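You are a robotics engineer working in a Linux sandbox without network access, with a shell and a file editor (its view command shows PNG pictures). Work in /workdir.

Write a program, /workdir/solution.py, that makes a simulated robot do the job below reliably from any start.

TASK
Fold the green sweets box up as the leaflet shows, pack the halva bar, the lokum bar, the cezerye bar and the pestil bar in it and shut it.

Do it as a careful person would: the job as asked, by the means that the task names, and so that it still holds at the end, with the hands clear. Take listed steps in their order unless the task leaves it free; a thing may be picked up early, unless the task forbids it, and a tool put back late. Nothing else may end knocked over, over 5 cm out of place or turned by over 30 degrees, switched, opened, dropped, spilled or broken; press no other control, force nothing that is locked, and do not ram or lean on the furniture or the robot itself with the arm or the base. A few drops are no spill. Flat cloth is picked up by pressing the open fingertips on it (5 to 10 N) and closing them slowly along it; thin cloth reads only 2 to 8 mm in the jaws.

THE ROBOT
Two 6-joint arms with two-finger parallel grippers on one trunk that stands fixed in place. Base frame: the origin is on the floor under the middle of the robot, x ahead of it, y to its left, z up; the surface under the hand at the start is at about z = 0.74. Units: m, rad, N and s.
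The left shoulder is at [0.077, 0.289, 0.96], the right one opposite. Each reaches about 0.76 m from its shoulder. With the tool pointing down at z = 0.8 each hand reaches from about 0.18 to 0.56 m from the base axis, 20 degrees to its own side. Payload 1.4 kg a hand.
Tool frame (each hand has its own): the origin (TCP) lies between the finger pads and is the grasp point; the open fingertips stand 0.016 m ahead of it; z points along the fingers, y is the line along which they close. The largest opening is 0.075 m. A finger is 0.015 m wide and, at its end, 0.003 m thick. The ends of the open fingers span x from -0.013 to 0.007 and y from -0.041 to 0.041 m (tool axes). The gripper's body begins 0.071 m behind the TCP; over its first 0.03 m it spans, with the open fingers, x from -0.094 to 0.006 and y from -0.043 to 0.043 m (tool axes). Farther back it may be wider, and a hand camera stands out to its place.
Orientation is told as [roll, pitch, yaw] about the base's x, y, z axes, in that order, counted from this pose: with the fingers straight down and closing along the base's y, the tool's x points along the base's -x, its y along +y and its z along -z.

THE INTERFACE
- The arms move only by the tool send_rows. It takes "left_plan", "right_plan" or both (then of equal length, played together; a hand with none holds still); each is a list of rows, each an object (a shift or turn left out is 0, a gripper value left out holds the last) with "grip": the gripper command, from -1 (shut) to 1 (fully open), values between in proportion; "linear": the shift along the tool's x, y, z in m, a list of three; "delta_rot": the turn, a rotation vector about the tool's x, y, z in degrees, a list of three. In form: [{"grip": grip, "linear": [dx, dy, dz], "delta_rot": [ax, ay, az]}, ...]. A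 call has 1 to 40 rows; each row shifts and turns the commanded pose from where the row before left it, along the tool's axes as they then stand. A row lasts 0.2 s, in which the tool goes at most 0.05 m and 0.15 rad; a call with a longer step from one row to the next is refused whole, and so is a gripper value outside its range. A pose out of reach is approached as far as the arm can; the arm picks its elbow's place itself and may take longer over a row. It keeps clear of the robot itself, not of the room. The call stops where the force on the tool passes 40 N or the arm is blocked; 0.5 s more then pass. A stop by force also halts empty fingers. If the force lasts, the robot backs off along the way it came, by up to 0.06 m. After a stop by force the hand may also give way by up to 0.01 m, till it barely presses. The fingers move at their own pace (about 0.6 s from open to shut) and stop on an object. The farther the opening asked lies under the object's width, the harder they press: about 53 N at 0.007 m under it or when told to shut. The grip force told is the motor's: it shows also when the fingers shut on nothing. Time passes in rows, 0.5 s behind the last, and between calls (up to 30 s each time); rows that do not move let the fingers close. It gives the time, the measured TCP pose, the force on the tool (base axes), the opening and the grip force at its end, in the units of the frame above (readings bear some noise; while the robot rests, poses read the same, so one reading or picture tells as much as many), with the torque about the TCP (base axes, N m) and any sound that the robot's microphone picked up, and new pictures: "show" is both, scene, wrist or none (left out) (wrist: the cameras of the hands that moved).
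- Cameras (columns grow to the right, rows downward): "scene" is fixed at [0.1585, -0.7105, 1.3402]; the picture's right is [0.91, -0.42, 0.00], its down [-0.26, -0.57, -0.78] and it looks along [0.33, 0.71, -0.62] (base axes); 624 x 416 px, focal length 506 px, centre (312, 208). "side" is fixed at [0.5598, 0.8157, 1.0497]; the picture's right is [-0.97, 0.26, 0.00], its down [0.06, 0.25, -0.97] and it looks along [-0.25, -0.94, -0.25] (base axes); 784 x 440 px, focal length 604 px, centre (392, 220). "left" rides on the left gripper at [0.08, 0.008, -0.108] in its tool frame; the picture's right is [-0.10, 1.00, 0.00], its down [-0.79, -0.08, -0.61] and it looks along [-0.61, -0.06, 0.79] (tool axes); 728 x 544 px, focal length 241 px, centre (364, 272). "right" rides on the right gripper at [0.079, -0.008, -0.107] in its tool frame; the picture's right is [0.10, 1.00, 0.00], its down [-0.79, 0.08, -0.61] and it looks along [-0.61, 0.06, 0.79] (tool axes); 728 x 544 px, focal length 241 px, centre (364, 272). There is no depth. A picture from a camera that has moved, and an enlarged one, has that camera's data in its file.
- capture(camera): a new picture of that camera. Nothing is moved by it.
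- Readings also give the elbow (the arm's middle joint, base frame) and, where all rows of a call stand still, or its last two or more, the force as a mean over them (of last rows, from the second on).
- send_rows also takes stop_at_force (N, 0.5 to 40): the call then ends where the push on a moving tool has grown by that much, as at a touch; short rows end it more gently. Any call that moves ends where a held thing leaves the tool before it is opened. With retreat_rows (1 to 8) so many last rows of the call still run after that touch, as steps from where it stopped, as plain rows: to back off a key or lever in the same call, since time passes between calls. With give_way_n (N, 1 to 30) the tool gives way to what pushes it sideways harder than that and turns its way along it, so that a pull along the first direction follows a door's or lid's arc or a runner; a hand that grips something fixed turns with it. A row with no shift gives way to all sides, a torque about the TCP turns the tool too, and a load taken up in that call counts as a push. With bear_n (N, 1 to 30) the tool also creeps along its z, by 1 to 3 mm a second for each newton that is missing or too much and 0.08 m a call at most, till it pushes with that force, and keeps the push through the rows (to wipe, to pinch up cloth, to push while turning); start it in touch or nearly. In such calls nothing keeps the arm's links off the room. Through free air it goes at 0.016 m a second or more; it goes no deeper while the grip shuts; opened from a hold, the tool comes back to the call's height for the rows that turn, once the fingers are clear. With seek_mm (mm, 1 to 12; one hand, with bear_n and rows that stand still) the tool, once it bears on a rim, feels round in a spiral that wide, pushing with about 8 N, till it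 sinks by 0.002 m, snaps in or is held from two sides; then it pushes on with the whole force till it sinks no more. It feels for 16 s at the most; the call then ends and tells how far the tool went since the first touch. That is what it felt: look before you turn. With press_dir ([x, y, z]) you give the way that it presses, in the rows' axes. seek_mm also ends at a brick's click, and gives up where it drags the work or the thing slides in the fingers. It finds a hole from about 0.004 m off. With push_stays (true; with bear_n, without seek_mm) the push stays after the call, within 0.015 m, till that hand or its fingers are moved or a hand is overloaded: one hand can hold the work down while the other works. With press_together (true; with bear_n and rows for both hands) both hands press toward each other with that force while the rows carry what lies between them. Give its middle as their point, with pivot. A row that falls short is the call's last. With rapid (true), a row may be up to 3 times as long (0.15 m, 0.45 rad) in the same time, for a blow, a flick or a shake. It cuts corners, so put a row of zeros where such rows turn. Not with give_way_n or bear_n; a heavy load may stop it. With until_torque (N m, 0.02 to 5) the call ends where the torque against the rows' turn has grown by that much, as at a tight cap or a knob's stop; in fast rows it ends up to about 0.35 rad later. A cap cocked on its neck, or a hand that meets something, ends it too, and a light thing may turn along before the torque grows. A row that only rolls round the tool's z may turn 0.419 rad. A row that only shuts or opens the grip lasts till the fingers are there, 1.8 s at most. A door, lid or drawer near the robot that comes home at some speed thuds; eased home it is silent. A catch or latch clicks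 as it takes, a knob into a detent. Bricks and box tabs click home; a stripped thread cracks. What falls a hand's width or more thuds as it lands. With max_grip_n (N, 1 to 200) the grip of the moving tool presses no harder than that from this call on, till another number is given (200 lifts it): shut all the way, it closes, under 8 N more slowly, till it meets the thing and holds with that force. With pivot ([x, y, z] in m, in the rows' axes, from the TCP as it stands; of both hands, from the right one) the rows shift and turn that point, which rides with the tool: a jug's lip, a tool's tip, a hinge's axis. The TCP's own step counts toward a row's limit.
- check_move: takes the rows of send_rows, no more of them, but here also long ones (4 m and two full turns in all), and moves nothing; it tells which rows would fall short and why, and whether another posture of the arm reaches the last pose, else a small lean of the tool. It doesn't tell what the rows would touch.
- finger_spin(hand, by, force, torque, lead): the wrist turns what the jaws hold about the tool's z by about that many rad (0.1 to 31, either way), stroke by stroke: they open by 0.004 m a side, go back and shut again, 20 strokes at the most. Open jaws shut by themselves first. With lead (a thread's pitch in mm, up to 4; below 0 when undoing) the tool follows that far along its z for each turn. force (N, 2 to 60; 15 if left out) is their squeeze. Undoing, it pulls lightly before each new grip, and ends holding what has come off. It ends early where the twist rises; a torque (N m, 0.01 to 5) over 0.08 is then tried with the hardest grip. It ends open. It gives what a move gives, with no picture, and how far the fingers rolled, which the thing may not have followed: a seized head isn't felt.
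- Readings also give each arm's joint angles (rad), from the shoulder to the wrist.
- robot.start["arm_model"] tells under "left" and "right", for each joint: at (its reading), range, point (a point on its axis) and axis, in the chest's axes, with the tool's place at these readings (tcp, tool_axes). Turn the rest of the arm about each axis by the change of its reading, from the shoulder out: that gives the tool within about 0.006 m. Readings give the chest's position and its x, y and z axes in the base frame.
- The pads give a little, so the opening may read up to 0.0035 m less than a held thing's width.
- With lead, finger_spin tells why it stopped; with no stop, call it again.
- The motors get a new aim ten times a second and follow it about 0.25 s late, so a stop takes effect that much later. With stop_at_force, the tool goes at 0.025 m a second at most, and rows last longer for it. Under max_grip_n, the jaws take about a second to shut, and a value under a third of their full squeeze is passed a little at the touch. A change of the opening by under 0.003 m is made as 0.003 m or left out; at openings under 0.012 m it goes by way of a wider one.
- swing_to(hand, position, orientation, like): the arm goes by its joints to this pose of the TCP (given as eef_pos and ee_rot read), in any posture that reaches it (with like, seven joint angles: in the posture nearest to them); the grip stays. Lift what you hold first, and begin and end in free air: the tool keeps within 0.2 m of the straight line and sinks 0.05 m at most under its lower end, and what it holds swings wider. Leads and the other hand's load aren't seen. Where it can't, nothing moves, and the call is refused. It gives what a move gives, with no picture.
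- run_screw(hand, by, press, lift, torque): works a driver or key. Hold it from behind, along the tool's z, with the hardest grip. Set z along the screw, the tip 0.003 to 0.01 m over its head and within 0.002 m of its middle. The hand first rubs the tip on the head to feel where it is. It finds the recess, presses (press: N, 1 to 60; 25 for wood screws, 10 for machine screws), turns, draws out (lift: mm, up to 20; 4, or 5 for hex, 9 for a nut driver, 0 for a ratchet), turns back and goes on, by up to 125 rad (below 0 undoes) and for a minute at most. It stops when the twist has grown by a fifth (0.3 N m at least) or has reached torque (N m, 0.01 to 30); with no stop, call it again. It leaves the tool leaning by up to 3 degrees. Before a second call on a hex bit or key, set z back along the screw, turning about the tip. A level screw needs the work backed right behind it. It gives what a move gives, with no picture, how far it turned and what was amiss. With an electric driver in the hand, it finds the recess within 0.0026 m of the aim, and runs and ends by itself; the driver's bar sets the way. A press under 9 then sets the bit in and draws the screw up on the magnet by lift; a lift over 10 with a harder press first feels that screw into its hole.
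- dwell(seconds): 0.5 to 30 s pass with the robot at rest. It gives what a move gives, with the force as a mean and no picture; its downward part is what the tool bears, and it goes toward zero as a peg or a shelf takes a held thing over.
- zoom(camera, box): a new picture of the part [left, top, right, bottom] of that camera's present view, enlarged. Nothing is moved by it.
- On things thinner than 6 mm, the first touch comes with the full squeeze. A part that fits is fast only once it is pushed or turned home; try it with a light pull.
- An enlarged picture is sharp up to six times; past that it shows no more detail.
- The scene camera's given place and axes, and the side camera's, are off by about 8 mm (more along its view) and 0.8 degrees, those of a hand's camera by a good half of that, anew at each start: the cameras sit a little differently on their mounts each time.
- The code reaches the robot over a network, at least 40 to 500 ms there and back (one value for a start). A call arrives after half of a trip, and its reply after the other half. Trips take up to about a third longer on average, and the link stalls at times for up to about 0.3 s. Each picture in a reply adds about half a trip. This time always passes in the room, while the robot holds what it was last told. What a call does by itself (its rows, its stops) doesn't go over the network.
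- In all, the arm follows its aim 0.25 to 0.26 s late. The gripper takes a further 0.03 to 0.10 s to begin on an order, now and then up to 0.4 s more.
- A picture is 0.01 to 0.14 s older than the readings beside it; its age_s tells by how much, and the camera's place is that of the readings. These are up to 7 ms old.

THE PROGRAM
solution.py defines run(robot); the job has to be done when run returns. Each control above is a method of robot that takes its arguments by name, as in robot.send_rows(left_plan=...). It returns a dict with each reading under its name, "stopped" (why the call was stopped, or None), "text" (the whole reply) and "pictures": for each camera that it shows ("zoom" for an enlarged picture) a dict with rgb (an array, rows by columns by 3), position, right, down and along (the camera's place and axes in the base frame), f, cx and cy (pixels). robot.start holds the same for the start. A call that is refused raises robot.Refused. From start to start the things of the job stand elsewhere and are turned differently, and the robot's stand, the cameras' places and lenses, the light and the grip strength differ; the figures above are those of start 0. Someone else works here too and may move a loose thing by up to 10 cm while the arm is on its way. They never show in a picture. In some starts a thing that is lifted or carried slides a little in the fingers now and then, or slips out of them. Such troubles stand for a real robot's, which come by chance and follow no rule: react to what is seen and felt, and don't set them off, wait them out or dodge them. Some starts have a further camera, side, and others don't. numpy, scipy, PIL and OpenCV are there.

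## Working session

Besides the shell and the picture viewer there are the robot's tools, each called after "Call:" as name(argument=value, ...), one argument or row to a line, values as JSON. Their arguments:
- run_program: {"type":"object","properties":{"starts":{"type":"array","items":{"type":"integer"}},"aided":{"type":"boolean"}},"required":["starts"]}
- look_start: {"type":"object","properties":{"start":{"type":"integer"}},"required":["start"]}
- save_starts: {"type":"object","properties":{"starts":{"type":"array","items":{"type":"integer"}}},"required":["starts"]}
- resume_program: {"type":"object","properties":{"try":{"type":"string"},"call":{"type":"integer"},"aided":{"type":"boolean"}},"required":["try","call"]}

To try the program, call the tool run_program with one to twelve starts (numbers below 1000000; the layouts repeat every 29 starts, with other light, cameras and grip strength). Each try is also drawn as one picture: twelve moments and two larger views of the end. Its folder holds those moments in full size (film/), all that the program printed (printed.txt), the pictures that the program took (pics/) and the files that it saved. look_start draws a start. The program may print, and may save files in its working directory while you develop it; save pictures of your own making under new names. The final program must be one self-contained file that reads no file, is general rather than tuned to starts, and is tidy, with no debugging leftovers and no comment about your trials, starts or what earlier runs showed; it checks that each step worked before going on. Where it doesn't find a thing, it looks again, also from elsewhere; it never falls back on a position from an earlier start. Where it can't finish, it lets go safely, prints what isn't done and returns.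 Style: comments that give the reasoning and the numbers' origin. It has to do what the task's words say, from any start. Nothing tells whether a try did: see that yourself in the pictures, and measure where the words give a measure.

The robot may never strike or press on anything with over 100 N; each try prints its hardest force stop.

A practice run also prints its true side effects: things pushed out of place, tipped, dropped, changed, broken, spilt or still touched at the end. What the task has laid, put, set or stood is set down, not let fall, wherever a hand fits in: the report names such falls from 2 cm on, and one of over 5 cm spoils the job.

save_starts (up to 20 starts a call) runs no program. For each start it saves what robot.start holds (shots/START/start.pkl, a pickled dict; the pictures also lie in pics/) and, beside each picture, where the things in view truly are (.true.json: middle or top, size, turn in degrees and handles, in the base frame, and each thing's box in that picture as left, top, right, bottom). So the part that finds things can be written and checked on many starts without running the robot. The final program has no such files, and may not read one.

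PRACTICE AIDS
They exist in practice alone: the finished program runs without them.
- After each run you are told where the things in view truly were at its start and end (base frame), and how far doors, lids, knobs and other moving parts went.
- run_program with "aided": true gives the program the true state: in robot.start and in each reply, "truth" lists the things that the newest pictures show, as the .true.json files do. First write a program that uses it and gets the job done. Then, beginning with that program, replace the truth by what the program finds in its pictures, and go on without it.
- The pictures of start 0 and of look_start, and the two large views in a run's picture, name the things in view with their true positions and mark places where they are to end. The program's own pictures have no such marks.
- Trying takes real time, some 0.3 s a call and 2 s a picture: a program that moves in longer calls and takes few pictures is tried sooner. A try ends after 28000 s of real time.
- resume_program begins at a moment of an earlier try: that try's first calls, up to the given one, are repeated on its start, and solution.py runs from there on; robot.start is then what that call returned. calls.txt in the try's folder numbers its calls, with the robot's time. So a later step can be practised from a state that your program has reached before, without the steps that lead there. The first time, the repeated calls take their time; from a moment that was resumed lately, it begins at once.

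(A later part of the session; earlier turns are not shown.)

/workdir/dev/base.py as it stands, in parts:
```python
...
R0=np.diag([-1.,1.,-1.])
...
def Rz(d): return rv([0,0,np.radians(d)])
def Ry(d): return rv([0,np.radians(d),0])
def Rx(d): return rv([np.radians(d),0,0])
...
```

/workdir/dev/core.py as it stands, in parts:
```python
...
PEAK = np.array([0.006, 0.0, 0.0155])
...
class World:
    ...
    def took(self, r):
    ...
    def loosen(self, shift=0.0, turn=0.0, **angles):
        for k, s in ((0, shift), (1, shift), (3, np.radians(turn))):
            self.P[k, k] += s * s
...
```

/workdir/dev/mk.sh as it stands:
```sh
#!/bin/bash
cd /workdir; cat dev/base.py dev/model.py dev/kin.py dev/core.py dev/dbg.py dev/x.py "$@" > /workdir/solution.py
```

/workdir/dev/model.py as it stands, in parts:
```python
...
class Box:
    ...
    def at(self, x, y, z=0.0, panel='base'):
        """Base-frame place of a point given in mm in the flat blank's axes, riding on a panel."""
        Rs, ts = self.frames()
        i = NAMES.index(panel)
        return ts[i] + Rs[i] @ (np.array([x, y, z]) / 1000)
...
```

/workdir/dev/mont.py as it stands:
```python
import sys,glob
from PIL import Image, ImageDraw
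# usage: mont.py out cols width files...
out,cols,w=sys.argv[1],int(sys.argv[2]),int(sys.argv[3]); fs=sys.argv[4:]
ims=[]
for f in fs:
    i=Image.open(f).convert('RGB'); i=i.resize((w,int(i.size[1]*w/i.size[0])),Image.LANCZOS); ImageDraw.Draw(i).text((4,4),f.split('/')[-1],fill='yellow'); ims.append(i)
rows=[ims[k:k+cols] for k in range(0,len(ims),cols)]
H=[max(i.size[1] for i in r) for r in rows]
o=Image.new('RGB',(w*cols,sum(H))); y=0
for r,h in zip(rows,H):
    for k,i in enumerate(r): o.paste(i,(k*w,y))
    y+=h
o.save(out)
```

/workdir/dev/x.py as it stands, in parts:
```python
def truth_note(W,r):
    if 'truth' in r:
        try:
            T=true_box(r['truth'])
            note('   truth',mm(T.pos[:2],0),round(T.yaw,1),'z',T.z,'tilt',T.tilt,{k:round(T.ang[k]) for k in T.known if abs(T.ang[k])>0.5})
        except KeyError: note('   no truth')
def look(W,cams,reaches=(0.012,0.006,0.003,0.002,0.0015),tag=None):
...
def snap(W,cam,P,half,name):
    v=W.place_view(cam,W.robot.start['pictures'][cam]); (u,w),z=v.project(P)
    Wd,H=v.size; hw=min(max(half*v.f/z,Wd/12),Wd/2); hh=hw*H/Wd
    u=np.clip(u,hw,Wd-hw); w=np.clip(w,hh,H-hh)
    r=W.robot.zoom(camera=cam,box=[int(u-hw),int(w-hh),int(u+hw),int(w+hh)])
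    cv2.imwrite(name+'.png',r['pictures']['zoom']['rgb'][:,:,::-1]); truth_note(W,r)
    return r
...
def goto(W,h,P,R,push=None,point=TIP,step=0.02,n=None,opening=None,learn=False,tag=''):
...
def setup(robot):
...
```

```bash
cd /workdir; cat dev/kin.py dev/core.py
```

```text
# ---------------------------------------------------------------- arm kinematics
JOINTS = [0, 1, 3, 4, 5, 6]
class Chain:
    """The six turning joints of one arm, from robot.start['arm_model']."""
    def __init__(self, start, hand):
        m = start['arm_model'][hand]
        chest = np.array(start['chest position'], float)
        self.q0 = np.array(m['at'])[JOINTS]
        self.lo, self.hi = np.array(m['range'])[JOINTS].T
        self.point = np.array(m['point'])[JOINTS] + chest
        self.axis = np.array(m['axis'])[JOINTS]
        self.axis /= np.linalg.norm(self.axis, axis=1, keepdims=True)
        self.tcp = np.array(m['tcp']) + chest
        self.R = Rot.from_matrix(np.array(m['tool_axes']).T).as_matrix()
    def links(self, q):
        R, t, points, axes = np.eye(3), np.zeros(3), [], []
        for p, a, d in zip(self.point, self.axis, q - self.q0):
            points.append(R @ p + t)
            axes.append(R @ a)
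            Q = axis_turn(a, d)
            R, t = R @ Q, t + R @ (p - Q @ p)
        return R @ self.tcp + t, R @ self.R, np.array(points), np.array(axes)
    def fk(self, q):
        return self.links(q)[:2]
    def jac(self, q):
        p, R, points, axes = self.links(q)
        return p, R, np.r_[np.cross(axes, p - points).T, axes.T]
    def ik(self, p, R, q, margin=0.0):
        """Joint angles near q for a pose, and what is left over (m, with 0.1 m to the radian)."""
        W = np.array([1, 1, 1, 0.1, 0.1, 0.1])
        lo, hi = self.lo + margin, self.hi - margin
        q = np.clip(q, lo, hi)
        for _ in range(40):
            pc, Rc, J = self.jac(q)
            e = W * np.r_[p - pc, lg(R @ Rc.T)]
            if e @ e < 1e-11:
                break
            J = W[:, None] * J
            push = J.T @ e
            J[:, ((q <= lo) & (push < 0)) | ((q >= hi) & (push > 0))] = 0
            dq = np.linalg.solve(J.T @ J + 1e-5 * np.eye(6), J.T @ e)
            if dq @ dq < 1e-12:
                break
            q = np.clip(q + dq * min(1, 0.4 / np.abs(dq).max()), lo, hi)
        return q, np.linalg.norm(e)
# ---------------------------------------------------------------- hands
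HANDS = ('left', 'right')
TABLE = 0.74
TIP = np.array([0.0, 0.0, 0.016])
PEAK = np.array([0.006, 0.0, 0.0155])
OPEN = 0.075
STIFF = np.array([80., 80., 80., 10., 10., 10.])

class Hand:
    def __init__(self, start, name):
        self.name, self.chain = name, Chain(start, name)
        self.q = self.chain.q0.copy()
        self.slack = np.zeros(6)      # side of the gear play that each joint rests on, -1 to 1
        self.read(start)
        self.cmd = self.q.copy()      # joint angles of the commanded pose
        self.sense = np.zeros(6)      # side of the friction band that the command is on
        self.band = np.array([[-6, -25, -26, -14, -10, -11], [6, 25, 10, 17, 10, 11]]) / 1000
        self.aim = self.q.copy()      # joint angles wanted at the end of the last move
        self.push = np.zeros(3)
        self.opening = OPEN
        self.err = np.zeros(24)
    def read(self, r):
        self.p_read, self.R_read = np.array(r[self.name + '_eef_pos'], float), rot_of(r[self.name + '_ee_rot'])
        q = self.chain.ik(self.p_read, self.R_read, np.array(r[self.name + '_joint angles'], float)[JOINTS], -0.1)[0]
        self.travel = np.abs(q - self.q)
        self.slack = np.clip(self.slack + (q - self.q) / 0.012, -1, 1)
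        self.q = q
        self.force = np.array(r[self.name + '_ft_force'], float)
        self.width = float(r[self.name + '_grip_width'])
    def true(self, q=None, err=None, slack=None):
        q = self.q if q is None else q
        e = self.err if err is None else err
        slack = self.slack if slack is None else slack
        p, R = self.chain.fk(q + e[:6] + e[6:12] * slack)
        return p + e[12:15] + R @ e[18:21], rv(e[15:18]) @ R
    def camera(self, err=None):
        e = self.err if err is None else err
        p, R = self.true(err=e)
        Q = rv(e[21:24])
        return p + R @ (PEAK + Q @ (self.eye[0] - PEAK)), R @ Q @ self.eye[1]
    def tip(self, point=TIP):
        p, R = self.true()
        return p + R @ point
    def solve(self, p, R, q, slack):
        """Joint readings at which the hand truly has this pose."""
        e = self.err
        shift = e[:6] + e[6:12] * slack
        q, miss = self.chain.ik(p - e[12:15] - R @ e[18:21], rv(-e[15:18]) @ R, q + shift, 0.07)
        return q - shift, miss
    def command(self, q, sense, push):
        lo, hi = self.band
        J = self.chain.jac(q)[2][:3]
        return np.clip(q + (lo + hi) / 2 + sense * (hi - lo) / 2 + J.T @ push / STIFF, self.chain.lo + 0.01, self.chain.hi - 0.01)
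    def follow(self, poses, pushes=None):
        """Commands that lead the hand through true poses, each a friction band ahead of the joints."""
        out, slack = [], self.slack.copy()
        for i, (p, R) in enumerate(poses):
            q, miss = self.solve(p, R, self.aim, slack)
            if miss > 0.004:
                note('out of reach', self.name, np.round(p, 3), round(miss, 3))
            slack = np.clip(slack + (q - self.aim) / 0.012, -1, 1)
            self.sense = np.clip(self.sense + (q - self.aim) / 0.002, -1, 1)
            self.aim = q
            if pushes is not None:
                self.push = np.array(pushes[i], float)
            out.append(self.command(q, self.sense, self.push))
        return out
    def rows(self, commands):
        out = []
        for q in commands:
            (p0, Ra), (p1, Rb) = self.chain.fk(self.cmd), self.chain.fk(q)
            w = lg(Ra.T @ Rb)
            n = int(max(np.linalg.norm(p1 - p0) / 0.049, np.linalg.norm(w) / 0.148)) + 1
            for i in range(n):
                out.append({'linear': ((Ra @ rv(w * i / n)).T @ (p1 - p0) / n).tolist(), 'delta_rot': np.degrees(w / n).tolist()})
            self.cmd = q
        return out

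def between(a, b, point=TIP, step=0.02, turn=6.0, n=None):
    """Poses from a (left out) to b that move the given tool point along a straight line."""
    (pa, Ra), (pb, Rb) = a, b
    ta, tb, w = pa + Ra @ point, pb + Rb @ point, lg(Rb @ Ra.T)
    n = n or int(max(np.linalg.norm(tb - ta) / step, np.degrees(np.linalg.norm(w)) / turn)) + 1
    out = []
    for u in np.arange(1, n + 1) / n:
        R = rv(u * w) @ Ra
        out.append((ta + u * (tb - ta) - R @ point, R))
    return out

def pose_at(P, R, point=TIP):
    return np.asarray(P, float) - R @ point, R

class World:
    """The robot and one Kalman filter over the box, both arms' errors and the fixed cameras' errors."""
    NB = 4 + len(HINGES)
    def __init__(self, robot):
        self.robot, self.last = robot, robot.start
        self.hands = {h: Hand(robot.start, h) for h in HANDS}
        self.fixed = {c: View(p) for c, p in robot.start['pictures'].items() if c not in HANDS}
        self.cam_err = {c: np.zeros(6) for c in self.fixed}
        sd = [0.05, 0.05, 0.002, 0.3] + [0.002] * len(HINGES)
        self.slot = {}
        for h, hand in self.hands.items():
            v = View(robot.start['pictures'][h])
            hand.eye = (v.pos - hand.p_read) @ hand.R_read, hand.R_read.T @ v.R
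            self.slot[h] = slice(len(sd), len(sd) + 24)
            sd += [0.015, 0.015, 0.02, 0.035, 0.035, 0.035] + [0.004, 0.003, 0.003, 0.008, 0.008, 0.012] + LOCAL_SD + [0.004] * 3 + [0.007] * 3
        for c in self.fixed:
            self.slot[c] = slice(len(sd), len(sd) + 6)
            sd += [0.01] * 3 + [0.012] * 3
        self.P = np.diag(np.square(sd))
        self.box = None
    def took(self, r):
        self.last = r
        for h, hand in self.hands.items():
            hand.read(r)
            keep = np.exp(-np.linalg.norm(hand.travel) / 0.6)
            k = np.arange(12, 18) + self.slot[h].start
            hand.err[12:18] *= keep
            self.P[k] *= keep
            self.P[:, k] *= keep
            self.P[k, k] += (1 - keep ** 2) * np.square(LOCAL_SD)
        return r
    def play(self, commands, opening=None, rest=2, **options):
        plans = {h: self.hands[h].rows(c) for h, c in commands.items()}
        for h, w in (opening or {}).items():
            self.hands[h].opening = w
            plans[h] = plans.get(h) or [{}]
            plans[h][0]['grip'] = float(np.clip(2 * w / OPEN - 1, -1, 1))
        n = max(map(len, plans.values())) + rest
        for i in range(0, n, 40):
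            part = {h + '_plan': [dict(row) for row in (p + [{'linear': [0, 0, 0]}] * n)[i:min(n, i + 40)]] for h, p in plans.items()}
            r = self.took(self.robot.send_rows(**part, **options))
            if r['stopped'] or 'out of reach' in r['text']:
                note('STOP', r['stopped'], [l for l in r['text'].split('\n') if 'reach' in l or 'stop' in l])
        return r
    def shift_state(self, dx):
        b = self.box
        self.box = Box(b.pos + dx[:3], axis_turn((0, 0, 1), dx[3]) @ b.R, {n: b.ang[n] + np.degrees(d) for n, d in zip(HINGES, dx[4:])})
        for h, hand in self.hands.items():
            hand.err += dx[self.slot[h]]
        for c in self.fixed:
            self.cam_err[c] += dx[self.slot[c]]
    def loosen(self, shift=0.0, turn=0.0, **angles):
        for k, s in ((0, shift), (1, shift), (3, np.radians(turn))):
            self.P[k, k] += s * s
    def unsure(self, name, angle, sd):
        k = 4 + HINGES.index(name)
        self.P[k], self.P[:, k] = 0, 0
        self.P[k, k] = np.radians(sd) ** 2
        self.box.ang[name] = angle
    def place_view(self, camera, pic):
        """The view at its corrected place, and how that place depends on the filter's state."""
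        v = View(pic)
        H = np.zeros((6, len(self.P)))
        if camera in self.hands:
            hand = self.hands[camera]
            v.pos, v.R = hand.camera()
            for j in range(24):
                p, R = hand.camera(hand.err + 1e-5 * np.eye(24)[j])
                H[:, self.slot[camera].start + j] = np.r_[p - v.pos, lg(R @ v.R.T)] / 1e-5
            v.noise = [0.0003] * 3 + [0.002] * 3
        else:
            e = self.cam_err[camera]
            v.pos, v.R = self.fixed[camera].pos + e[:3], rv(e[3:]) @ self.fixed[camera].R
            H[:, self.slot[camera]] = np.eye(6)
            v.noise = [0.0003] * 3 + [0.0002] * 3
        v.H, v.camera = H, camera
        return v
    def update(self, views, reaches=(0.012, 0.006, 0.003, 0.002, 0.0015)):
        H = np.vstack([np.eye(self.NB, len(self.P))] + [v.H for v in views])
        S = H @ self.P @ H.T + np.diag(np.square([1e-5] * self.NB + sum((v.noise for v in views), [])))
        z, S_after, info = fit(self.box, views, S, reaches)
        K = self.P @ H.T @ np.linalg.inv(S)
        self.shift_state(K @ z)
        self.P -= K @ (S - S_after) @ K.T
        self.P = (self.P + self.P.T) / 2
        return info
LOCAL_SD = [0.0015] * 3 + [0.006] * 3

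def fit(box, views, prior, reaches):
    """The step of the box's pose, its creases and each camera's pose that makes the outlines match."""
    nb = World.NB
    x = np.zeros(len(prior))
    stiffness = np.linalg.inv(prior)
    first = [(v.pos.copy(), v.R.copy()) for v in views]
    def place(x):
        for i, (v, (p, R)) in enumerate(zip(views, first)):
            d = x[nb + 6 * i:nb + 6 * i + 6]
            v.pos, v.R = p + d[:3], rv(d[3:]) @ R
        return Box(box.pos + x[:3], axis_turn((0, 0, 1), x[3]) @ box.R, {n: box.ang[n] + np.degrees(d) for n, d in zip(HINGES, x[4:])})
    for reach in reaches:
        b = place(x)
        Rs, ts = b.frames()
        rs, Js, ws, noises, panels, seen = [], [], [], [], [], []
        for i, v in enumerate(views):
            e = visible_edges(b, v)
            off, w = find_edges(v, e, reach)
            m = w > 0
            k, scale = E_PANEL[e['k'][m]], e['scale'][m]
            P = ts[k] + np.einsum('nij,nj->ni', Rs[k], e['flat'][m])
            q, n = (P - v.pos) @ v.R, e['normal'][m]
            g = np.c_[n, -np.sum(n * q[:, :2], 1) / q[:, 2]] @ v.R.T    # metres across the edge per metre of the point
            J = np.zeros((len(P), len(x)))
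            J[:, :3], J[:, 3] = g, np.cross(P - b.pos, g)[:, 2]
            for j, name in enumerate(HINGES):
                R, t = Rs[j + 1], ts[j + 1]
                J[:, 4 + j] = RIDES[j + 1, k] * (np.cross(P - t - R @ PANELS[name]['pivot'], g) @ (R @ PANELS[name]['axis']))
            J[:, nb + 6 * i:nb + 6 * i + 6] = -np.c_[g, np.cross(P - v.pos, g)]
            rs.append(-off[m] / scale), Js.append(J), ws.append(w[m]), noises.append(np.hypot(0.0005, 0.7 / scale))
            panels.append(k), seen.append(E_PANEL[e['k']])
        r, J, weight, noise, panel, seen = map(np.concatenate, (rs, Js, ws, noises, panels, seen))
        dx = np.zeros(len(x))
        for width in (reach, reach / 2, reach / 4, reach / 4):
            c = np.maximum(width, noise)
            w = 0.5 * weight / (1 + ((r + J @ dx) / c) ** 2) ** 2 / c ** 2
            A = J.T @ (J * w[:, None]) + stiffness
            dx = -np.linalg.solve(A, J.T @ (w * r) + stiffness @ x)
        x += dx
    place(x)
    good = np.abs(r + J @ dx) < 1.5 * noise
    info = {n: (int(np.sum(good & (panel == i))), int(np.sum(seen == i))) for i, n in enumerate(NAMES)}
    info['all'] = int(good.sum()), len(seen)
    return x, np.linalg.inv(A), info

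def _rides():
    M = np.eye(len(NAMES))
    for i, n in enumerate(NAMES[1:], 1):
        M[:, i] += M[:, NAMES.index(PANELS[n]['parent'])]
    return M
RIDES = _rides()   # RIDES[a, b] is 1 where panel b moves with crease a
```

```bash
cd /workdir; cat dev/dbg.py dev/x.py dev/e6.py
```

```text
TRUE={'front wall':'front','wall top':'top','inner wall':'inner','back wall':'back','lid':'lid','lid flap':'flap','left side':'side-','right side':'side+','left front ear':'fear-','right front ear':'fear+','left back ear':'bear-','right back ear':'bear+','left lid wing':'wing-','right lid wing':'wing+'}
def true_box(truth,prev=None):
    T={t['name']:t for t in truth}
    b=T['green sweets box']; ang=dict(prev.ang) if prev else {}
    for n,t in T.items():
        if n[17:] in TRUE: ang[TRUE[n[17:]]]=t['now']
    B=Box([*b['centre'][:2],0.7415],Rz(b['yaw']),ang); B.tilt=b.get('tilt'); B.z=b['centre'][2]
    B.known=[TRUE[n[17:]] for n in T if n[17:] in TRUE]
    return B
def draw(box,view,name=None,extra=None,up=1):
    im=cv2.resize(view.rgb[:,:,::-1].copy(),None,fx=up,fy=up,interpolation=cv2.INTER_CUBIC)
    e=visible_edges(box,view)
    off,w=find_edges(view,e,0.002)
    for uv,ww,o,sc in zip(e['uv'],w,off,e['scale']):
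        cv2.circle(im,tuple(np.round(((uv+0.5)*up-0.5)*16).astype(int).tolist()),16,(0,255,255) if ww>0 and abs(o)<max(1,0.001*sc) else (0,0,255),-1,cv2.LINE_AA,4)
    for P in (extra if extra is not None else []):
        uv=view.project(P)[0]; cv2.circle(im,tuple(np.round(((uv+0.5)*up-0.5)*16).astype(int).tolist()),32,(255,0,255),-1,cv2.LINE_AA,4)
    if name: cv2.imwrite(name,im)
    return im
def loadpic(f):
    import json
    p=json.load(open(f[:-4]+'.json')); p['rgb']=cv2.imread(f)[:,:,::-1].copy(); return p
LOG=open('log.txt','w')
def note(*a):
    print(*a,file=LOG,flush=True)
def mm(v,k=1): return np.round(np.asarray(v)*1000,k).tolist()
np.set_printoptions(suppress=True,linewidth=200)
def truth_note(W,r):
    if 'truth' in r:
        try:
            T=true_box(r['truth'])
            note('   truth',mm(T.pos[:2],0),round(T.yaw,1),'z',T.z,'tilt',T.tilt,{k:round(T.ang[k]) for k in T.known if abs(T.ang[k])>0.5})
        except KeyError: note('   no truth')
def look(W,cams,reaches=(0.012,0.006,0.003,0.002,0.0015),tag=None):
    views=[]
    for c in cams:
        r=W.robot.capture(camera=c); views.append(W.place_view(c,r['pictures'][c]))
    info=W.update(views,reaches)
    b=W.box
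    note('look',cams,info['all'],mm(b.pos),round(b.yaw,1),{k:round(v) for k,v in b.ang.items() if abs(v)>1.5}); truth_note(W,r)
    if tag:
        for v in views: draw(b,v,f'{tag}_{v.camera}.png',extra=[h.tip([0.006,s*(h.width/2+0.0012),0.016]) for h in W.hands.values() for s in(-1,1)])
    return views
def snap(W,cam,P,half,name):
    v=W.place_view(cam,W.robot.start['pictures'][cam]); (u,w),z=v.project(P)
    Wd,H=v.size; hw=min(max(half*v.f/z,Wd/12),Wd/2); hh=hw*H/Wd
    u=np.clip(u,hw,Wd-hw); w=np.clip(w,hh,H-hh)
    r=W.robot.zoom(camera=cam,box=[int(u-hw),int(w-hh),int(u+hw),int(w+hh)])
    cv2.imwrite(name+'.png',r['pictures']['zoom']['rgb'][:,:,::-1]); truth_note(W,r)
    return r
def say(W,h,tag='',point=TIP):
    H=W.hands[h]; p,R=H.true(); pa,Ra=H.true(H.aim)
    note(tag,h,'t',W.last['t'],'tip',np.round(W.box.local(p+R@point),1).tolist(),'off aim',mm(p+R@point-pa-Ra@point),'dq',mm(H.q-H.aim,0),'F',H.force.tolist(),'w',H.width)
def goto(W,h,P,R,push=None,point=TIP,step=0.02,n=None,opening=None,learn=False,tag=''):
    H=W.hands[h]; q0=H.q.copy()
    poses=between(H.true(H.aim),pose_at(P,R,point),point,step,n=n)
    pushes=None if push is None else [H.push+(np.array(push)-H.push)*(i+1)/len(poses) for i in range(len(poses))]
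    W.play({h:H.follow(poses,pushes)},None if opening is None else {h:opening},rest=3)
    if learn:
        for j in range(6):
            if abs(H.q[j]-q0[j])>0.03 and abs(H.sense[j])==1:
                k=int(H.sense[j]>0); H.band[k,j]+=0.4*(H.cmd[j]-H.q[j]-H.band[k,j])
    say(W,h,tag,point)
def find_tips(W,h):
    H=W.hands[h]
    v=W.place_view(h,W.robot.zoom(camera=h,box=[250,200,480,372])['pictures']['zoom'])
    im=cv2.GaussianBlur(v.rgb,(0,0),1).astype(int); mx=im.max(2); mn=im.min(2)
    dark=((mx<85)&(mx-mn<22)).astype(np.uint8)
    lab=cv2.connectedComponents(cv2.morphologyEx(dark,cv2.MORPH_OPEN,np.ones((3,3))))[1]
    tips=[]
    for sg in(-1,1):
        u=v.project(H.tip([0,sg*0.043,-0.02]))[0].astype(int)
        m=lab==lab[u[1],u[0]]; m[u[1]:]=0
        ys,xs=np.nonzero(m); k=ys<=ys.min()+3
        tips.append([xs[k].mean(),ys.min()])
    return v,np.array(tips)
def setup(robot):
    W=World(robot); T=true_box(robot.start['truth']); W.box=Box(T.pos,T.R)
    for h,H in W.hands.items():
        v,tips=find_tips(W,h); p,R=H.true(); d=v.rays(tips)@R
        A=np.array([[-d[0,1],d[1,1]],[-(d[0,2]-.6*d[0,0]),d[1,2]-.6*d[1,0]]]); t=np.linalg.solve(A,[H.width+0.0032,0])
        eye=PEAK-(t[:,None]*d).mean(0); note(h,'eye shift',mm(eye-H.eye[0])); H.eye=(eye,H.eye[1])
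    views=[W.place_view(c,p) for c,p in robot.start['pictures'].items()]
    info=W.update(views,(0.03,0.02,0.012,0.006,0.003,0.002,0.0015))
    note('start',info['all'],mm(W.box.pos),round(W.box.yaw,1)); truth_note(W,robot.start)
    return W

def lift_off(W,h,dz=0.03):
    H=W.hands[h]; p,R=H.true(H.aim)
    W.play({h:H.follow([(p+[0,0,z],R) for z in(0.002,0.006,0.012,dz)],[[0,0,0]]*4)})
def hold(W,h,x,y,R,F=12):
    H=W.hands[h]
    goto(W,h,W.box.at(x,y,50),R,opening=0,learn=True); look(W,[h])
    goto(W,h,W.box.at(x,y,12),R,learn=True)
    goto(W,h,W.box.at(x,y,2),R,push=[0,0,-F],step=0.004,tag='hold'); W.loosen(0.003,1)
def run(robot):
    W=setup(robot); B=lambda: W.box
    goto(W,'right',B().at(100,-120,120),B().R@R0,learn=True)
    hold(W,'left',10,55,B().R@Rx(-25)@Rz(-50)@R0,15)
    h='right'; H=W.hands[h]; R=B().R@Ry(-8)@R0; pt=PEAK; y=-40
    goto(W,h,B().at(150,y,40),R,point=pt,opening=0,learn=True); look(W,[h,'scene'],tag='a')
    goto(W,h,B().at(149,y,-1.5),R,point=pt,push=[0,0,-2],step=0.008,tag='down'); look(W,[h])
    snap(W,'scene',B().at(130,y,10),0.06,'s0')
    ex=B().R[:,0]
    goto(W,h,B().at(141.5,y,-1),R,point=pt,push=-4*ex,n=4,tag='edge')
    snap(W,'scene',B().at(130,y,10),0.06,'s1')
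    for k,a in enumerate((8,16,30,50,75,100,120)):
        r=45 if a<40 else 38
        goto(W,h,B().at(96.5+r*np.cos(np.radians(a)),y,r*np.sin(np.radians(a))-1.5),R,point=pt,push=-(4 if a<20 else 1.5)*ex,n=3,tag=f'a{a}')
        snap(W,'scene',B().at(130,y,10),0.06,f's{k+2}')
    goto(W,h,B().at(130,y,70),R,point=pt,push=[0,0,0],tag='away')
    snap(W,'scene',B().at(130,y,10),0.1,'s9')
    W.took(robot.dwell(seconds=20)); truth_note(W,robot.capture(camera='scene'))
```

View /workdir/start0/pics/000_scene.png

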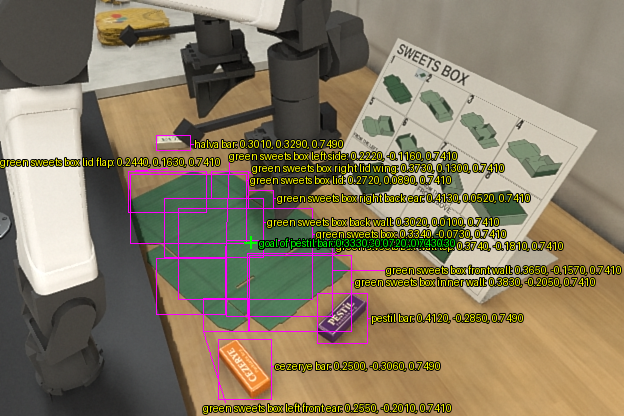

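View /workdir/start0/pics/000_side.png

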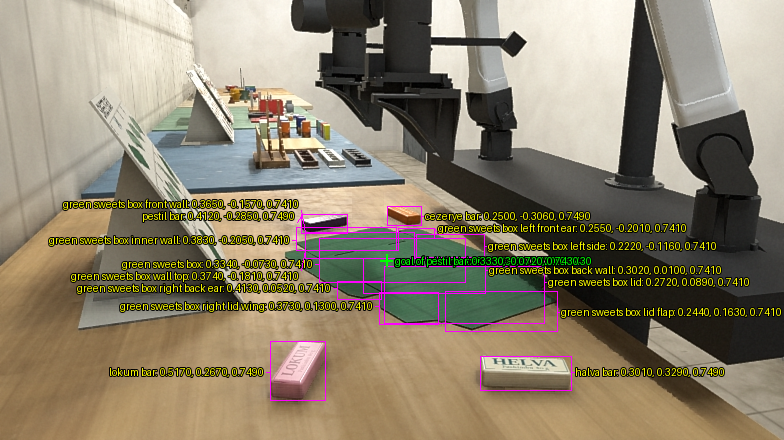

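```bash
cd /workdir; ls runs; ls runs/010_start0 runs/010_start0/*/ | head -80; cat runs/010_start0/log.txt; cat shots/0/pics/000_scene.true.json | head -c 3000
```

```text
003_start0
004_start0
005_start4
006_start20
007_start20
008_start20
009_start0
010_start0
runs/010_start0:
a_right.png
a_scene.png
calls.txt
film
film.png
log.txt
pics
printed.txt
s0.png
s1.png
s2.png
s3.png
s4.png
s5.png
s6.png
s7.png
s8.png
s9.png
solution.py

runs/010_start0/film/:
00_0s.png
01_7s.png
02_13s.png
03_13s.png
04_13s.png
05_19s.png
06_25s.png
07_30s.png
08_53s.png
09_53s.png
10_53s.png
11_53s.png

runs/010_start0/pics/:
000_left.json
000_left.png
000_right.json
000_right.png
000_scene.json
000_scene.png
000_side.json
000_side.png
001_zoom.json
001_zoom.png
002_zoom.json
002_zoom.png
006_left.json
006_left.png
011_right.json
011_right.png
012_scene.json
012_scene.png
014_right.json
014_right.png
015_zoom.json
015_zoom.png
017_zoom.json
017_zoom.png
020_zoom.json
020_zoom.png
022_zoom.json
022_zoom.png
024_zoom.json
024_zoom.png
027_zoom.json
027_zoom.png
029_zoom.json
029_zoom.png
031_zoom.json
031_zoom.png
034_zoom.json
034_zoom.png
036_zoom.json
036_zoom.png
039_scene.json
039_scene.png
left eye shift [2.0, 2.8, -9.1]
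right eye shift [9.2, -1.0, -8.2]
start (1188, 1371) [337.5, -71.4, 741.1] 21.2
   truth [334.0, -73.0] 21.0 z 0.741 tilt 0 {}
 right t 3.4 tip [100.6, -121.1, 122.7] off aim [0.5, -0.7, 2.5] dq [-1.0, -7.0, 3.0, -1.0, 2.0, 2.0] F [-11.0, -5.1, -1.3] w 0.0751
 left t 6.6 tip [11.0, 56.4, 47.1] off aim [0.7, 1.6, -2.7] dq [-2.0, 7.0, -1.0, 1.0, 7.0, 7.0] F [-0.4, 0.6, 2.4] w 0.0
look ['left'] (179, 263) [336.1, -69.4, 741.3] 21.1 {}
   truth [334.0, -73.0] 21.0 z 0.741 tilt 0 {}
 left t 8.3 tip [9.7, 56.0, 9.5] off aim [-0.6, 0.9, -2.6] dq [-0.0, 7.0, -1.0, -0.0, 1.0, -1.0] F [0.7, 0.5, 2.4] w 0.0
hold left t 10.0 tip [7.0, 61.4, 2.1] off aim [-4.7, 5.3, -0.0] dq [2.0, -5.0, -0.0, 34.0, 7.0, -5.0] F [0.5, 2.2, 23.4] w 0.0
 right t 12.6 tip [151.1, -39.2, 40.1] off aim [0.7, 1.2, 0.1] dq [2.0, 9.0, -19.0, 9.0, 1.0, -1.0] F [-9.7, -6.7, -0.1] w 0.0
look ['right', 'scene'] (360, 503) [336.7, -69.4, 741.2] 21.1 {}
   truth [334.0, -74.0] 21.0 z 0.741 tilt 0 {}
down right t 15.0 tip [147.3, -39.7, -1.2] off aim [-1.7, -0.3, 0.2] dq [2.0, 4.0, -7.0, 12.0, 1.0, -1.0] F [2.9, 0.9, 6.3] w 0.0
look ['right'] (108, 132) [336.4, -69.8, 741.3] 21.1 {}
   truth [334.0, -74.0] 21.0 z 0.741 tilt 0 {}
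   truth [334.0, -74.0] 21.0 z 0.741 tilt 0 {}
edge right t 17.1 tip [140.7, -40.7, 0.9] off aim [-0.4, -1.0, 1.8] dq [-2.0, -1.0, -5.0, 10.0, -1.0, -2.0] F [10.8, 4.1, 0.0] w 0.0
   truth [334.0, -74.0] 21.0 z 0.741 tilt 0 {}
a8 right t 19.0 tip [140.2, -41.1, 1.3] off aim [-0.3, -1.3, -3.4] dq [-2.0, 11.0, -7.0, 3.0, 0.0, -3.0] F [5.3, 1.0, -1.9] w 0.0
   truth [333.0, -74.0] 21.0 z 0.741 tilt 0 {}
a16 right t 20.8 tip [139.4, -41.3, 5.5] off aim [0.1, -1.4, -5.4] dq [-1.0, 12.0, -1.0, -6.0, 3.0, -3.0] F [13.5, 5.4, -2.5] w 0.0
   truth [333.0, -74.0] 21.0 z 0.742 tilt 1 {'side+': 4}
a30 right t 22.7 tip [139.8, -41.3, 14.4] off aim [4.5, 0.4, -6.7] dq [-3.0, 18.0, -9.0, -18.0, 3.0, -2.0] F [12.2, 5.3, -2.0] w 0.0
   truth [333.0, -74.0] 20.0 z 0.747 tilt 4 {'back': 4, 'side+': 6, 'bear+': 4, 'bear-': 4}
a50 right t 24.5 tip [139.1, -40.3, 22.3] off aim [17.1, 6.3, -5.4] dq [-5.0, 14.0, -7.0, -70.0, 3.0, -1.0] F [12.7, 5.2, -2.1] w 0.0
   truth [333.0, -74.0] 20.0 z 0.75 tilt 7 {'back': 7, 'side+': 9, 'bear+': 6, 'bear-': 7}
a75 right t 26.4 tip [137.0, -39.5, 31.8] off aim [28.4, 11.5, -3.4] dq [-7.0, 14.0, -15.0, -107.0, 4.0, -2.0] F [13.2, 5.5, -5.0] w 0.0
   truth [332.0, -74.0] 20.0 z 0.754 tilt 11 {'back': 11, 'side+': 14, 'bear+': 9, 'bear-': 10}
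a100 right t 28.2 tip [82.4, -43.6, 31.2] off aim [-5.6, -6.1, -4.8] dq [-3.0, 11.0, 3.0, 19.0, 5.0, -2.0] F [7.5, 3.2, -1.0] w 0.0
   truth [332.0, -76.0] 20.0 z 0.742 tilt 0 {'front': -1, 'bear-': 1}
a120 right t 30.1 tip [66.0, -43.4, 26.7] off aim [-9.4, -7.3, -4.7] dq [-2.0, 10.0, 6.0, 29.0, 5.0, 1.0] F [8.1, 3.3, -1.7] w 0.0
   truth [332.0, -76.0] 20.0 z 0.742 tilt 0 {'front': -1, 'bear-': 1}
away right t 32.1 tip [128.8, -39.6, 70.1] off aim [-1.3, -0.0, 0.0] dq [4.0, 0.0, -0.0, 4.0, 6.0, -2.0] F [-11.6, -5.3, -0.2] w 0.0
   truth [332.0, -76.0] 20.0 z 0.742 tilt 0 {'bear-': 1, 'front': -1}
   truth [333.0, -77.0] 20.0 z 0.742 tilt 0 {'bear-': 1, 'front': -1}
{"time_s": 0.0, "things": [{"name": "green sweets box", "centre": [0.334, -0.073, 0.741], "size": [0.193, 0.133, 0.003], "yaw": 21.0, "tilt": 0, "foot_top_z": [0.74, 0.743], "box": [178, 208, 312, 299]}, {"name": "halva bar", "centre": [0.301, 0.329, 0.749], "size": [0.085, 0.032, 0.019], "yaw": 162.0, "tilt": 0, "foot_top_z": [0.74, 0.759], "box": [156, 135, 190, 150]}, {"name": "green sweets box inside", "top": [0.333, -0.072, 0.743], "size": [0.166, 0.096], "yaw": 21.0}, {"name": "lokum bar", "centre": [0.517, 0.267, 0.749], "size": [0.085, 0.032, 0.019], "yaw": -113.0, "tilt": 0, "foot_top_z": [0.74, 0.759]}, {"name": "cezerye bar", "centre": [0.25, -0.306, 0.749], "size": [0.085, 0.032, 0.019], "yaw": 104.0, "tilt": 0, "foot_top_z": [0.74, 0.759], "box": [218, 339, 271, 399]}, {"name": "pestil bar", "centre": [0.412, -0.285, 0.749], "size": [0.085, 0.032, 0.019], "yaw": 25.0, "tilt": 0, "foot_top_z": [0.74, 0.759], "box": [317, 293, 367, 343]}, {"name": "green sweets box lid", "centre": [0.272, 0.089, 0.741], "moves": "turns", "axis": [0.94, 0.35, 0.0], "pivot": [0.294, 0.031, 0.741], "now": -0.0, "shut_open":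 [90.0, 0.0], "box": [130, 174, 246, 243]}, {"name": "green sweets box wall top", "centre": [0.374, -0.181, 0.741], "moves": "turns", "axis": [-0.94, -0.35, 0.0], "pivot": [0.373, -0.178, 0.741], "now": -0.0, "shut_open": [90.0, 0.0], "box": [247, 253, 332, 316]}, {"name": "green sweets box inner wall", "centre": [0.383, -0.205, 0.741], "handles": [[0.388, -0.218, 0.741]], "moves": "turns", "axis": [-0.94, -0.35, 0.0], "pivot": [0.376, -0.184, 0.741], "now": 0.0, "shut_open": [90.0, 0.0], "box": [249, 255, 351, 331]}, {"name": "green sweets box right lid wing", "centre": [0.373, 0.13, 0.741], "handles": [[0.381, 0.144, 0.741]], "moves": "turns", "axis": [0.35, -0.94, 0.0], "pivot": [0.358, 0.121, 0.741], "now": 0.0, "shut_open": [90.0, 0.0], "box": [211, 171, 248, 198]}, {"name": "green sweets box front wall", "centre": [0.365, -0.157, 0.741], "moves": "turns", "axis": [-0.94, -0.35, 0.0], "pivot": [0.357, -0.136, 0.741], "now": -0.0, "shut_open": [90.0, 0.0], "box": [226, 240, 332, 316]}, {"name": "green sweets box left front ear", "centre": [0.255, -0.201, 0.741], "handles": [[0.271, -0.219, 0.741]], "moves": "turns", "axis": [-0.94, -0.35, 0.0], "pivot": [0.244, -0.175, 0.741], "now": -0.0, "shut_open": [90.0, 0.0], "box": [203, 298, 248, 331]}, {"name": "green sweets box lid flap", "centre": [0.244, 0.163, 0.741], "handles": [[0.24, 0.173, 0.741]], "moves": "turns", "axis": [0.94, 0.35, 0.0], "pivot": [0.251, 0.146, 0.741], "now": 0.0, "shut_open": [90.0, 0.0], "box": [128, 171, 206, 212]}, {"name": "green sweets box back wall", "centre": [0.302, 0.01, 0.741], "moves": "turns", "axis": [0.94, 0.35, 0.0], "pivot": [0.31, -0.011, 0.741], "now": -0.0, "shut_open": [90.0, 0.0], "box": [164, 198, 263, 257]}, {"name": "green sweets box right back ear", "centre": [0.413, 0.052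, 0.741], "handles": [[0.403, 0.068, 0.741]], "moves": "turns", 
```

```bash
cd /workdir; cat > dev/e7.py <<'EOF'
def hold(W,h,x,y,R,F=12):
    H=W.hands[h]
    goto(W,h,W.box.at(x,y,50),R,opening=0,learn=True); look(W,[h])
    goto(W,h,W.box.at(x,y,12),R,learn=True)
    goto(W,h,W.box.at(x,y,2),R,push=[0,0,-F],step=0.004,tag='hold'); W.loosen(0.003,1)
def run(robot):
    W=setup(robot); B=lambda: W.box
    goto(W,'right',B().at(100,-120,120),B().R@R0,learn=True)
    hold(W,'left',5,5,B().R@Rx(-45)@Rz(-10)@R0,12)
    h='right'; H=W.hands[h]; R=B().R@Rx(10)@Ry(-5)@R0; pt=PEAK; y=-10
    goto(W,h,B().at(150,y,40),R,point=pt,opening=0,learn=True); look(W,[h,'scene'],tag='a')
    goto(W,h,B().at(149,y,-1.5),R,point=pt,push=[0,0,-2],step=0.008,tag='down'); look(W,[h])
    ex=B().R[:,0]; ez=np.array([0,0,1.])
    goto(W,h,B().at(141.5,y,-1),R,point=pt,push=-4*ex,n=4,tag='edge')
    snap(W,'scene',B().at(130,y,10),0.06,'s1')
    for k,a in enumerate((10,20,35,50,65)):
        c,s=np.cos(np.radians(a)),np.sin(np.radians(a))
        goto(W,h,B().at(96.5+45*c,y,45*s-1.5),R,point=pt,push=-4*ex*c+ez*(1*c),n=3,tag=f'a{a}')
        snap(W,'scene',B().at(130,y,10),0.06,f's{k+2}')
    for k,(x,z) in enumerate(((110,30),(97,30),(80,30),(65,22),(60,12),(62,7))):
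        goto(W,h,B().at(x,y,z),R,point=pt,push=[0,0,0],step=0.01,tag=f'x{x}')
        snap(W,'scene',B().at(110,y,10),0.08,f't{k}')
        goto(W,h,B().at(x+15,y,32),R,point=pt,step=0.01)
        goto(W,h,B().at(150,y,20),R,point=pt,step=0.02,tag='away')
        snap(W,'scene',B().at(110,y,10),0.08,f'u{k}')
    W.took(robot.dwell(seconds=20)); truth_note(W,robot.capture(camera='scene'))
EOF
dev/mk.sh dev/e7.py
```

```text
(no output)
```

Call:
run_program(
  starts=[0],
  aided=true,
)

```text
start 0: the program ran to its end; ended at 85 s after 56 calls; force stops 0; side effects: gb box is still touched; picture: runs/011_start0/film.png
truly, at the start (base frame, m): green sweets box middle [0.334, -0.073, 0.741], turned 21.0 degrees; halva bar middle [0.301, 0.329, 0.749], turned 162.0 degrees; green sweets box inside top [0.333, -0.072, 0.743], turned 21.0 degrees; lokum bar middle [0.517, 0.267, 0.749], turned -113.0 degrees; cezerye bar middle [0.25, -0.306, 0.749], turned 104.0 degrees; pestil bar middle [0.412, -0.285, 0.749], turned 25.0 degrees; green sweets box lid middle [0.272, 0.089, 0.741], turned to -0.0 degrees (shut 90.0, open 0.0); green sweets box wall top middle [0.374, -0.181, 0.741], turned to -0.0 degrees (shut 90.0, open 0.0); green sweets box inner wall middle [0.383, -0.205, 0.741], turned to 0.0 degrees (shut 90.0, open 0.0); green sweets box right lid wing middle [0.373, 0.13, 0.741], turned to 0.0 degrees (shut 90.0, open 0.0); green sweets box front wall middle [0.365, -0.157, 0.741], turned to -0.0 degrees (shut 90.0, open 0.0); green sweets box left front ear middle [0.255, -0.201, 0.741], turned to -0.0 degrees (shut 90.0, open 0.0); green sweets box lid flap middle [0.244, 0.163, 0.741], turned to 0.0 degrees (shut 90.0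, open 0.0); green sweets box back wall middle [0.302, 0.01, 0.741], turned to -0.0 degrees (shut 90.0, open 0.0); green sweets box right back ear middle [0.413, 0.052, 0.741], turned to 0.0 degrees (shut 90.0, open 0.0); green sweets box left side middle [0.222, -0.116, 0.741], turned to 0.0 degrees (shut 90.0, open 0.0)
truly, at the end (base frame, m): green sweets box middle [0.333, -0.077, 0.741], turned 21.0 degrees; halva bar middle [0.301, 0.329, 0.749], turned 162.0 degrees; green sweets box inside top [0.333, -0.075, 0.743], turned 21.0 degrees; lokum bar middle [0.517, 0.267, 0.749], turned -113.0 degrees; cezerye bar middle [0.25, -0.306, 0.749], turned 104.0 degrees; pestil bar middle [0.412, -0.285, 0.749], turned 25.0 degrees; green sweets box right side middle [0.445, -0.035, 0.741], turned to 0.0 degrees (shut 90.0, open 0.0); green sweets box back wall middle [0.302, 0.007, 0.741], turned to 0.0 degrees (shut 90.0, open 0.0); green sweets box right front ear middle [0.477, -0.121, 0.742], turned to 0.0 degrees (shut 90.0, open 0.0); green sweets box front wall middle [0.365, -0.16, 0.742], turned to 0.0 degrees (shut 90.0, open 0.0); green sweets box right back ear middle [0.413, 0.048, 0.742], turned to 0.4 degrees (shut 90.0, open 0.0); green sweets box left side middle [0.222, -0.119, 0.742], turned to 0.0 degrees (shut 90.0, open 0.0); green sweets box wall top middle [0.374, -0.185, 0.742], turned to -0.0 degrees (shut 90.0, open 0.0); green sweets box left back ear middle [0.191, -0.036, 0.742], turned to 0.0 degrees (shut 90.0, open 0.0); green sweets box lid middle [0.272, 0.085, 0.741], turned to -0.0 degrees (shut 90.0, open 0.0); green sweets box inner wall middle [0.383, -0.208, 0.742], turned to -0.0 degrees (shut 90.0, open 0.0)
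truly, parts that move: green sweets box lid turns from 90 (shut) to 0 (open) degrees: -0 at the start, -0 to -0 on the way, -0 at the end; green sweets box wall top turns from 90 (shut) to 0 (open) degrees: -0 at the start, -0 to -0 on the way, -0 at the end; green sweets box inner wall turns from 90 (shut) to 0 (open) degrees: 0 at the start, 0 to 0 on the way, -0 at the end; green sweets box right lid wing turns from 90 (shut) to 0 (open) degrees: 0 at the start, 0 to 0 on the way, 0 at the end; green sweets box front wall turns from 90 (shut) to 0 (open) degrees: -0 at the start, -0 to -0 on the way, 0 at the end; green sweets box left front ear turns from 90 (shut) to 0 (open) degrees: -0 at the start, -0 to -0 on the way, -0 at the end; green sweets box lid flap turns from 90 (shut) to 0 (open) degrees: 0 at the start, 0 to 0 on the way, 0 at the end; green sweets box back wall turns from 90 (shut) to 0 (open) degrees: -0 at the start, -0 to -0 on the way, 0 at the end
```

```bash
cd /workdir; R=$(ls -d runs/* | tail -1); cut -c1-220 $R/log.txt; python3 dev/mont.py /tmp/m.png 3 420 $R/s1.png $R/s2.png $R/s3.png $R/s4.png $R/s5.png $R/t0.png
```

```text
left eye shift [2.0, 2.8, -9.1]
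right eye shift [9.2, -1.0, -8.2]
start (1188, 1371) [337.5, -71.4, 741.1] 21.2
   truth [334.0, -73.0] 21.0 z 0.741 tilt 0 {}
 right t 3.4 tip [99.6, -120.5, 121.0] off aim [-0.6, -0.5, 0.9] dq [-1.0, -9.0, 13.0, -6.0, -0.0, 1.0] F [-10.3, -4.8, -1.4] w 0.0751
 left t 7.0 tip [3.7, 6.7, 44.3] off aim [-1.5, 1.0, -5.5] dq [3.0, 12.0, -2.0, 4.0, 6.0, -4.0] F [0.0, 0.6, 2.2] w 0.0
look ['left'] (138, 215) [337.7, -69.3, 741.5] 21.0 {}
   truth [334.0, -73.0] 21.0 z 0.741 tilt 0 {}
 left t 8.6 tip [6.6, 3.4, 10.7] off aim [2.1, -0.8, -1.4] dq [1.0, 7.0, -6.0, -2.0, 8.0, 5.0] F [-0.5, 1.6, 2.8] w 0.0
hold left t 10.4 tip [4.3, 7.7, 0.3] off aim [-1.5, 2.5, -1.8] dq [-2.0, -2.0, -5.0, 28.0, -0.0, 1.0] F [-3.0, 7.1, 19.9] w 0.0
 right t 13.1 tip [147.9, -12.2, 40.8] off aim [-1.2, -2.8, 0.8] dq [-2.0, -17.0, 30.0, -8.0, 6.0, 3.0] F [-6.3, -5.1, 0.7] w 0.0
look ['right', 'scene'] (306, 513) [337.5, -71.2, 741.4] 21.1 {}
   truth [334.0, -74.0] 21.0 z 0.741 tilt 0 {}
down right t 15.5 tip [146.5, -11.8, -1.7] off aim [-1.5, -2.6, -0.2] dq [-3.0, 14.0, -26.0, 27.0, -1.0, -2.0] F [-3.0, -4.3, 7.8] w 0.0
look ['right'] (86, 137) [337.8, -71.2, 741.5] 21.1 {}
   truth [334.0, -74.0] 21.0 z 0.741 tilt 0 {}
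edge right t 17.6 tip [141.5, -11.5, 0.8] off aim [0.7, -1.4, 1.5] dq [-3.0, 4.0, -14.0, 14.0, -1.0, -2.0] F [11.9, 4.5, -0.6] w 0.0
   truth [334.0, -74.0] 21.0 z 0.741 tilt 0 {}
a10 right t 19.4 tip [141.1, -11.7, 2.4] off aim [0.4, -1.7, -3.9] dq [-4.0, 13.0, -10.0, 3.0, -1.0, -3.0] F [11.6, 3.8, -3.1] w 0.0
   truth [334.0, -74.0] 21.0 z 0.741 tilt 0 {'side+': 2}
a20 right t 21.4 tip [102.3, -10.9, 9.9] off aim [-32.6, -13.3, -4.2] dq [4.0, 10.0, 24.0, 101.0, -11.0, 2.0] F [11.0, 5.9, -2.0] w 0.0
   truth [333.0, -75.0] 21.0 z 0.741 tilt 0 {'side+': 1}
a35 right t 23.2 tip [110.0, -9.5, 19.9] off aim [-22.9, -8.5, -4.4] dq [3.0, 23.0, -10.0, 88.0, -12.0, 1.0] F [7.8, 3.5, -2.0] w 0.0
   truth [333.0, -75.0] 21.0 z 0.741 tilt 0 {'side+': 1}
a50 right t 25.1 tip [105.7, -10.0, 28.7] off aim [-18.4, -7.2, -4.3] dq [1.0, 14.0, 3.0, 62.0, -12.0, -2.0] F [9.8, 4.9, -1.5] w 0.0
   truth [333.0, -75.0] 21.0 z 0.741 tilt 0 {'side+': 1}
a65 right t 26.9 tip [102.9, -9.2, 35.6] off aim [-12.1, -3.7, -3.7] dq [1.0, 21.0, -15.0, 52.0, -14.0, -5.0] F [10.7, 4.8, -1.9] w 0.0
   truth [333.0, -75.0] 21.0 z 0.741 tilt 0 {'side+': 1}
x110 right t 28.6 tip [108.5, -8.0, 26.6] off aim [-2.1, 1.2, -3.4] dq [0.0, 15.0, -12.0, 8.0, -12.0, -2.0] F [7.6, 3.7, -2.0] w 0.0
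   truth [333.0, -75.0] 21.0 z 0.741 tilt 0 {'side+': 1}
 right t 30.3 tip [128.3, -7.1, 34.6] off aim [2.3, 3.7, 2.5] dq [-0.0, 16.0, -40.0, 21.0, -11.0, 3.0] F [-9.4, -4.8, 1.0] w 0.0
away right t 31.9 tip [151.1, -5.9, 20.9] off aim [-0.4, 4.1, 0.8] dq [4.0, 22.0, -47.0, 24.0, -8.0, 0.0] F [-8.3, -5.0, 0.4] w 0.0
   truth [333.0, -75.0] 21.0 z 0.741 tilt 0 {'side+': 1}
x97 right t 34.4 tip [96.6, -10.3, 26.5] off aim [-0.2, -0.6, -3.6] dq [-3.0, 11.0, -5.0, 0.0, -4.0, 0.0] F [9.2, 3.2, -1.6] w 0.0
   truth [334.0, -75.0] 21.0 z 0.741 tilt 0 {'side+': 1}
 right t 36.1 tip [115.6, -10.7, 34.4] off aim [4.0, 0.0, 2.3] dq [-3.0, 8.0, -25.0, 13.0, 2.0, -1.0] F [-9.4, -4.2, 0.6] w 0.0
away right t 37.8 tip [154.3, -10.3, 22.9] off aim [4.3, 1.1, 2.9] dq [-0.0, 9.0, -32.0, 9.0, 3.0, -5.0] F [-7.2, -3.0, 0.5] w 0.0
   truth [334.0, -75.0] 21.0 z 0.741 tilt 0 {'side+': 1}
x80 right t 40.7 tip [80.1, -11.6, 27.2] off aim [0.6, -1.4, -2.8] dq [-2.0, 7.0, -1.0, -2.0, 2.0, -5.0] F [7.4, 4.0, -2.4] w 0.0
   truth [334.0, -76.0] 21.0 z 0.741 tilt 0 {'side+': 1}
 right t 42.3 tip [98.7, -10.8, 33.8] off aim [3.9, 0.3, 1.8] dq [-3.0, 13.0, -32.0, 20.0, 2.0, -3.0] F [-8.9, -3.4, -0.2] w 0.0
away right t 44.1 tip [156.7, -9.0, 24.9] off aim [6.1, 3.1, 4.9] dq [2.0, 17.0, -57.0, 18.0, 6.0, 2.0] F [-5.0, -2.0, 1.1] w 0.0
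   truth [334.0, -76.0] 21.0 z 0.741 tilt 0 {'side+': 1}
x65 right t 47.1 tip [64.3, -11.6, 19.2] off aim [-0.2, -1.6, -2.7] dq [-3.0, 5.0, 4.0, -5.0, 0.0, -2.0] F [6.8, 2.9, -1.7] w 0.0
   truth [333.0, -76.0] 21.0 z 0.741 tilt 0 {}
 right t 48.8 tip [82.6, -10.9, 33.7] off aim [3.0, -0.0, 2.0] dq [-2.0, 4.0, -17.0, 11.0, 1.0, -6.0] F [-7.6, -2.9, 0.3] w 0.0
away right t 50.7 tip [153.0, -8.4, 20.1] off aim [2.2, 2.5, 0.1] dq [4.0, 18.0, -37.0, 12.0, 4.0, -0.0] F [-8.7, -3.7, 1.2] w 0.0
   truth [333.0, -76.0] 21.0 z 0.741 tilt 0 {}
x60 right t 54.0 tip [59.0, -12.6, 9.7] off aim [0.0, -2.7, -2.3] dq [-4.0, 5.0, 0.0, 1.0, 2.0, -7.0] F [5.3, 2.6, -2.3] w 0.0
   truth [333.0, -76.0] 21.0 z 0.741 tilt 0 {}
 right t 55.9 tip [79.0, -11.7, 32.4] off aim [4.7, -0.2, 0.9] dq [-4.0, 8.0, -20.0, 7.0, 3.0, -6.0] F [-8.7, -3.9, 0.3] w 0.0
away right t 57.9 tip [155.0, -9.0, 24.7] off aim [4.4, 2.7, 4.7] dq [3.0, -5.0, -12.0, -5.0, 4.0, -4.0] F [-6.3, -2.3, 1.3] w 0.0
   truth [333.0, -76.0] 21.0 z 0.741 tilt 0 {}
x62 right t 60.9 tip [61.5, -13.1, 3.7] off aim [0.6, -3.0, -3.3] dq [-7.0, 12.0, -6.0, 4.0, -2.0, -9.0] F [7.3, 3.6, -2.6] w 0.0
   truth [333.0, -76.0] 21.0 z 0.741 tilt 0 {}
 right t 62.8 tip [80.7, -11.9, 31.6] off aim [4.3, -0.5, -0.4] dq [-5.0, 9.0, -16.0, 3.0, -0.0, -6.0] F [-6.8, -2.2, 0.7] w 0.0
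away right t 64.7 tip [152.2, -9.2, 21.2] off aim [1.8, 1.4, 1.2] dq [2.0, 16.0, -38.0, 18.0, 1.0, -4.0] F [-8.9, -3.7, 1.3] w 0.0
   truth [333.0, -76.0] 21.0 z 0.741 tilt 0 {}
   truth [333.0, -77.0] 21.0 z 0.741 tilt 0 {}
```

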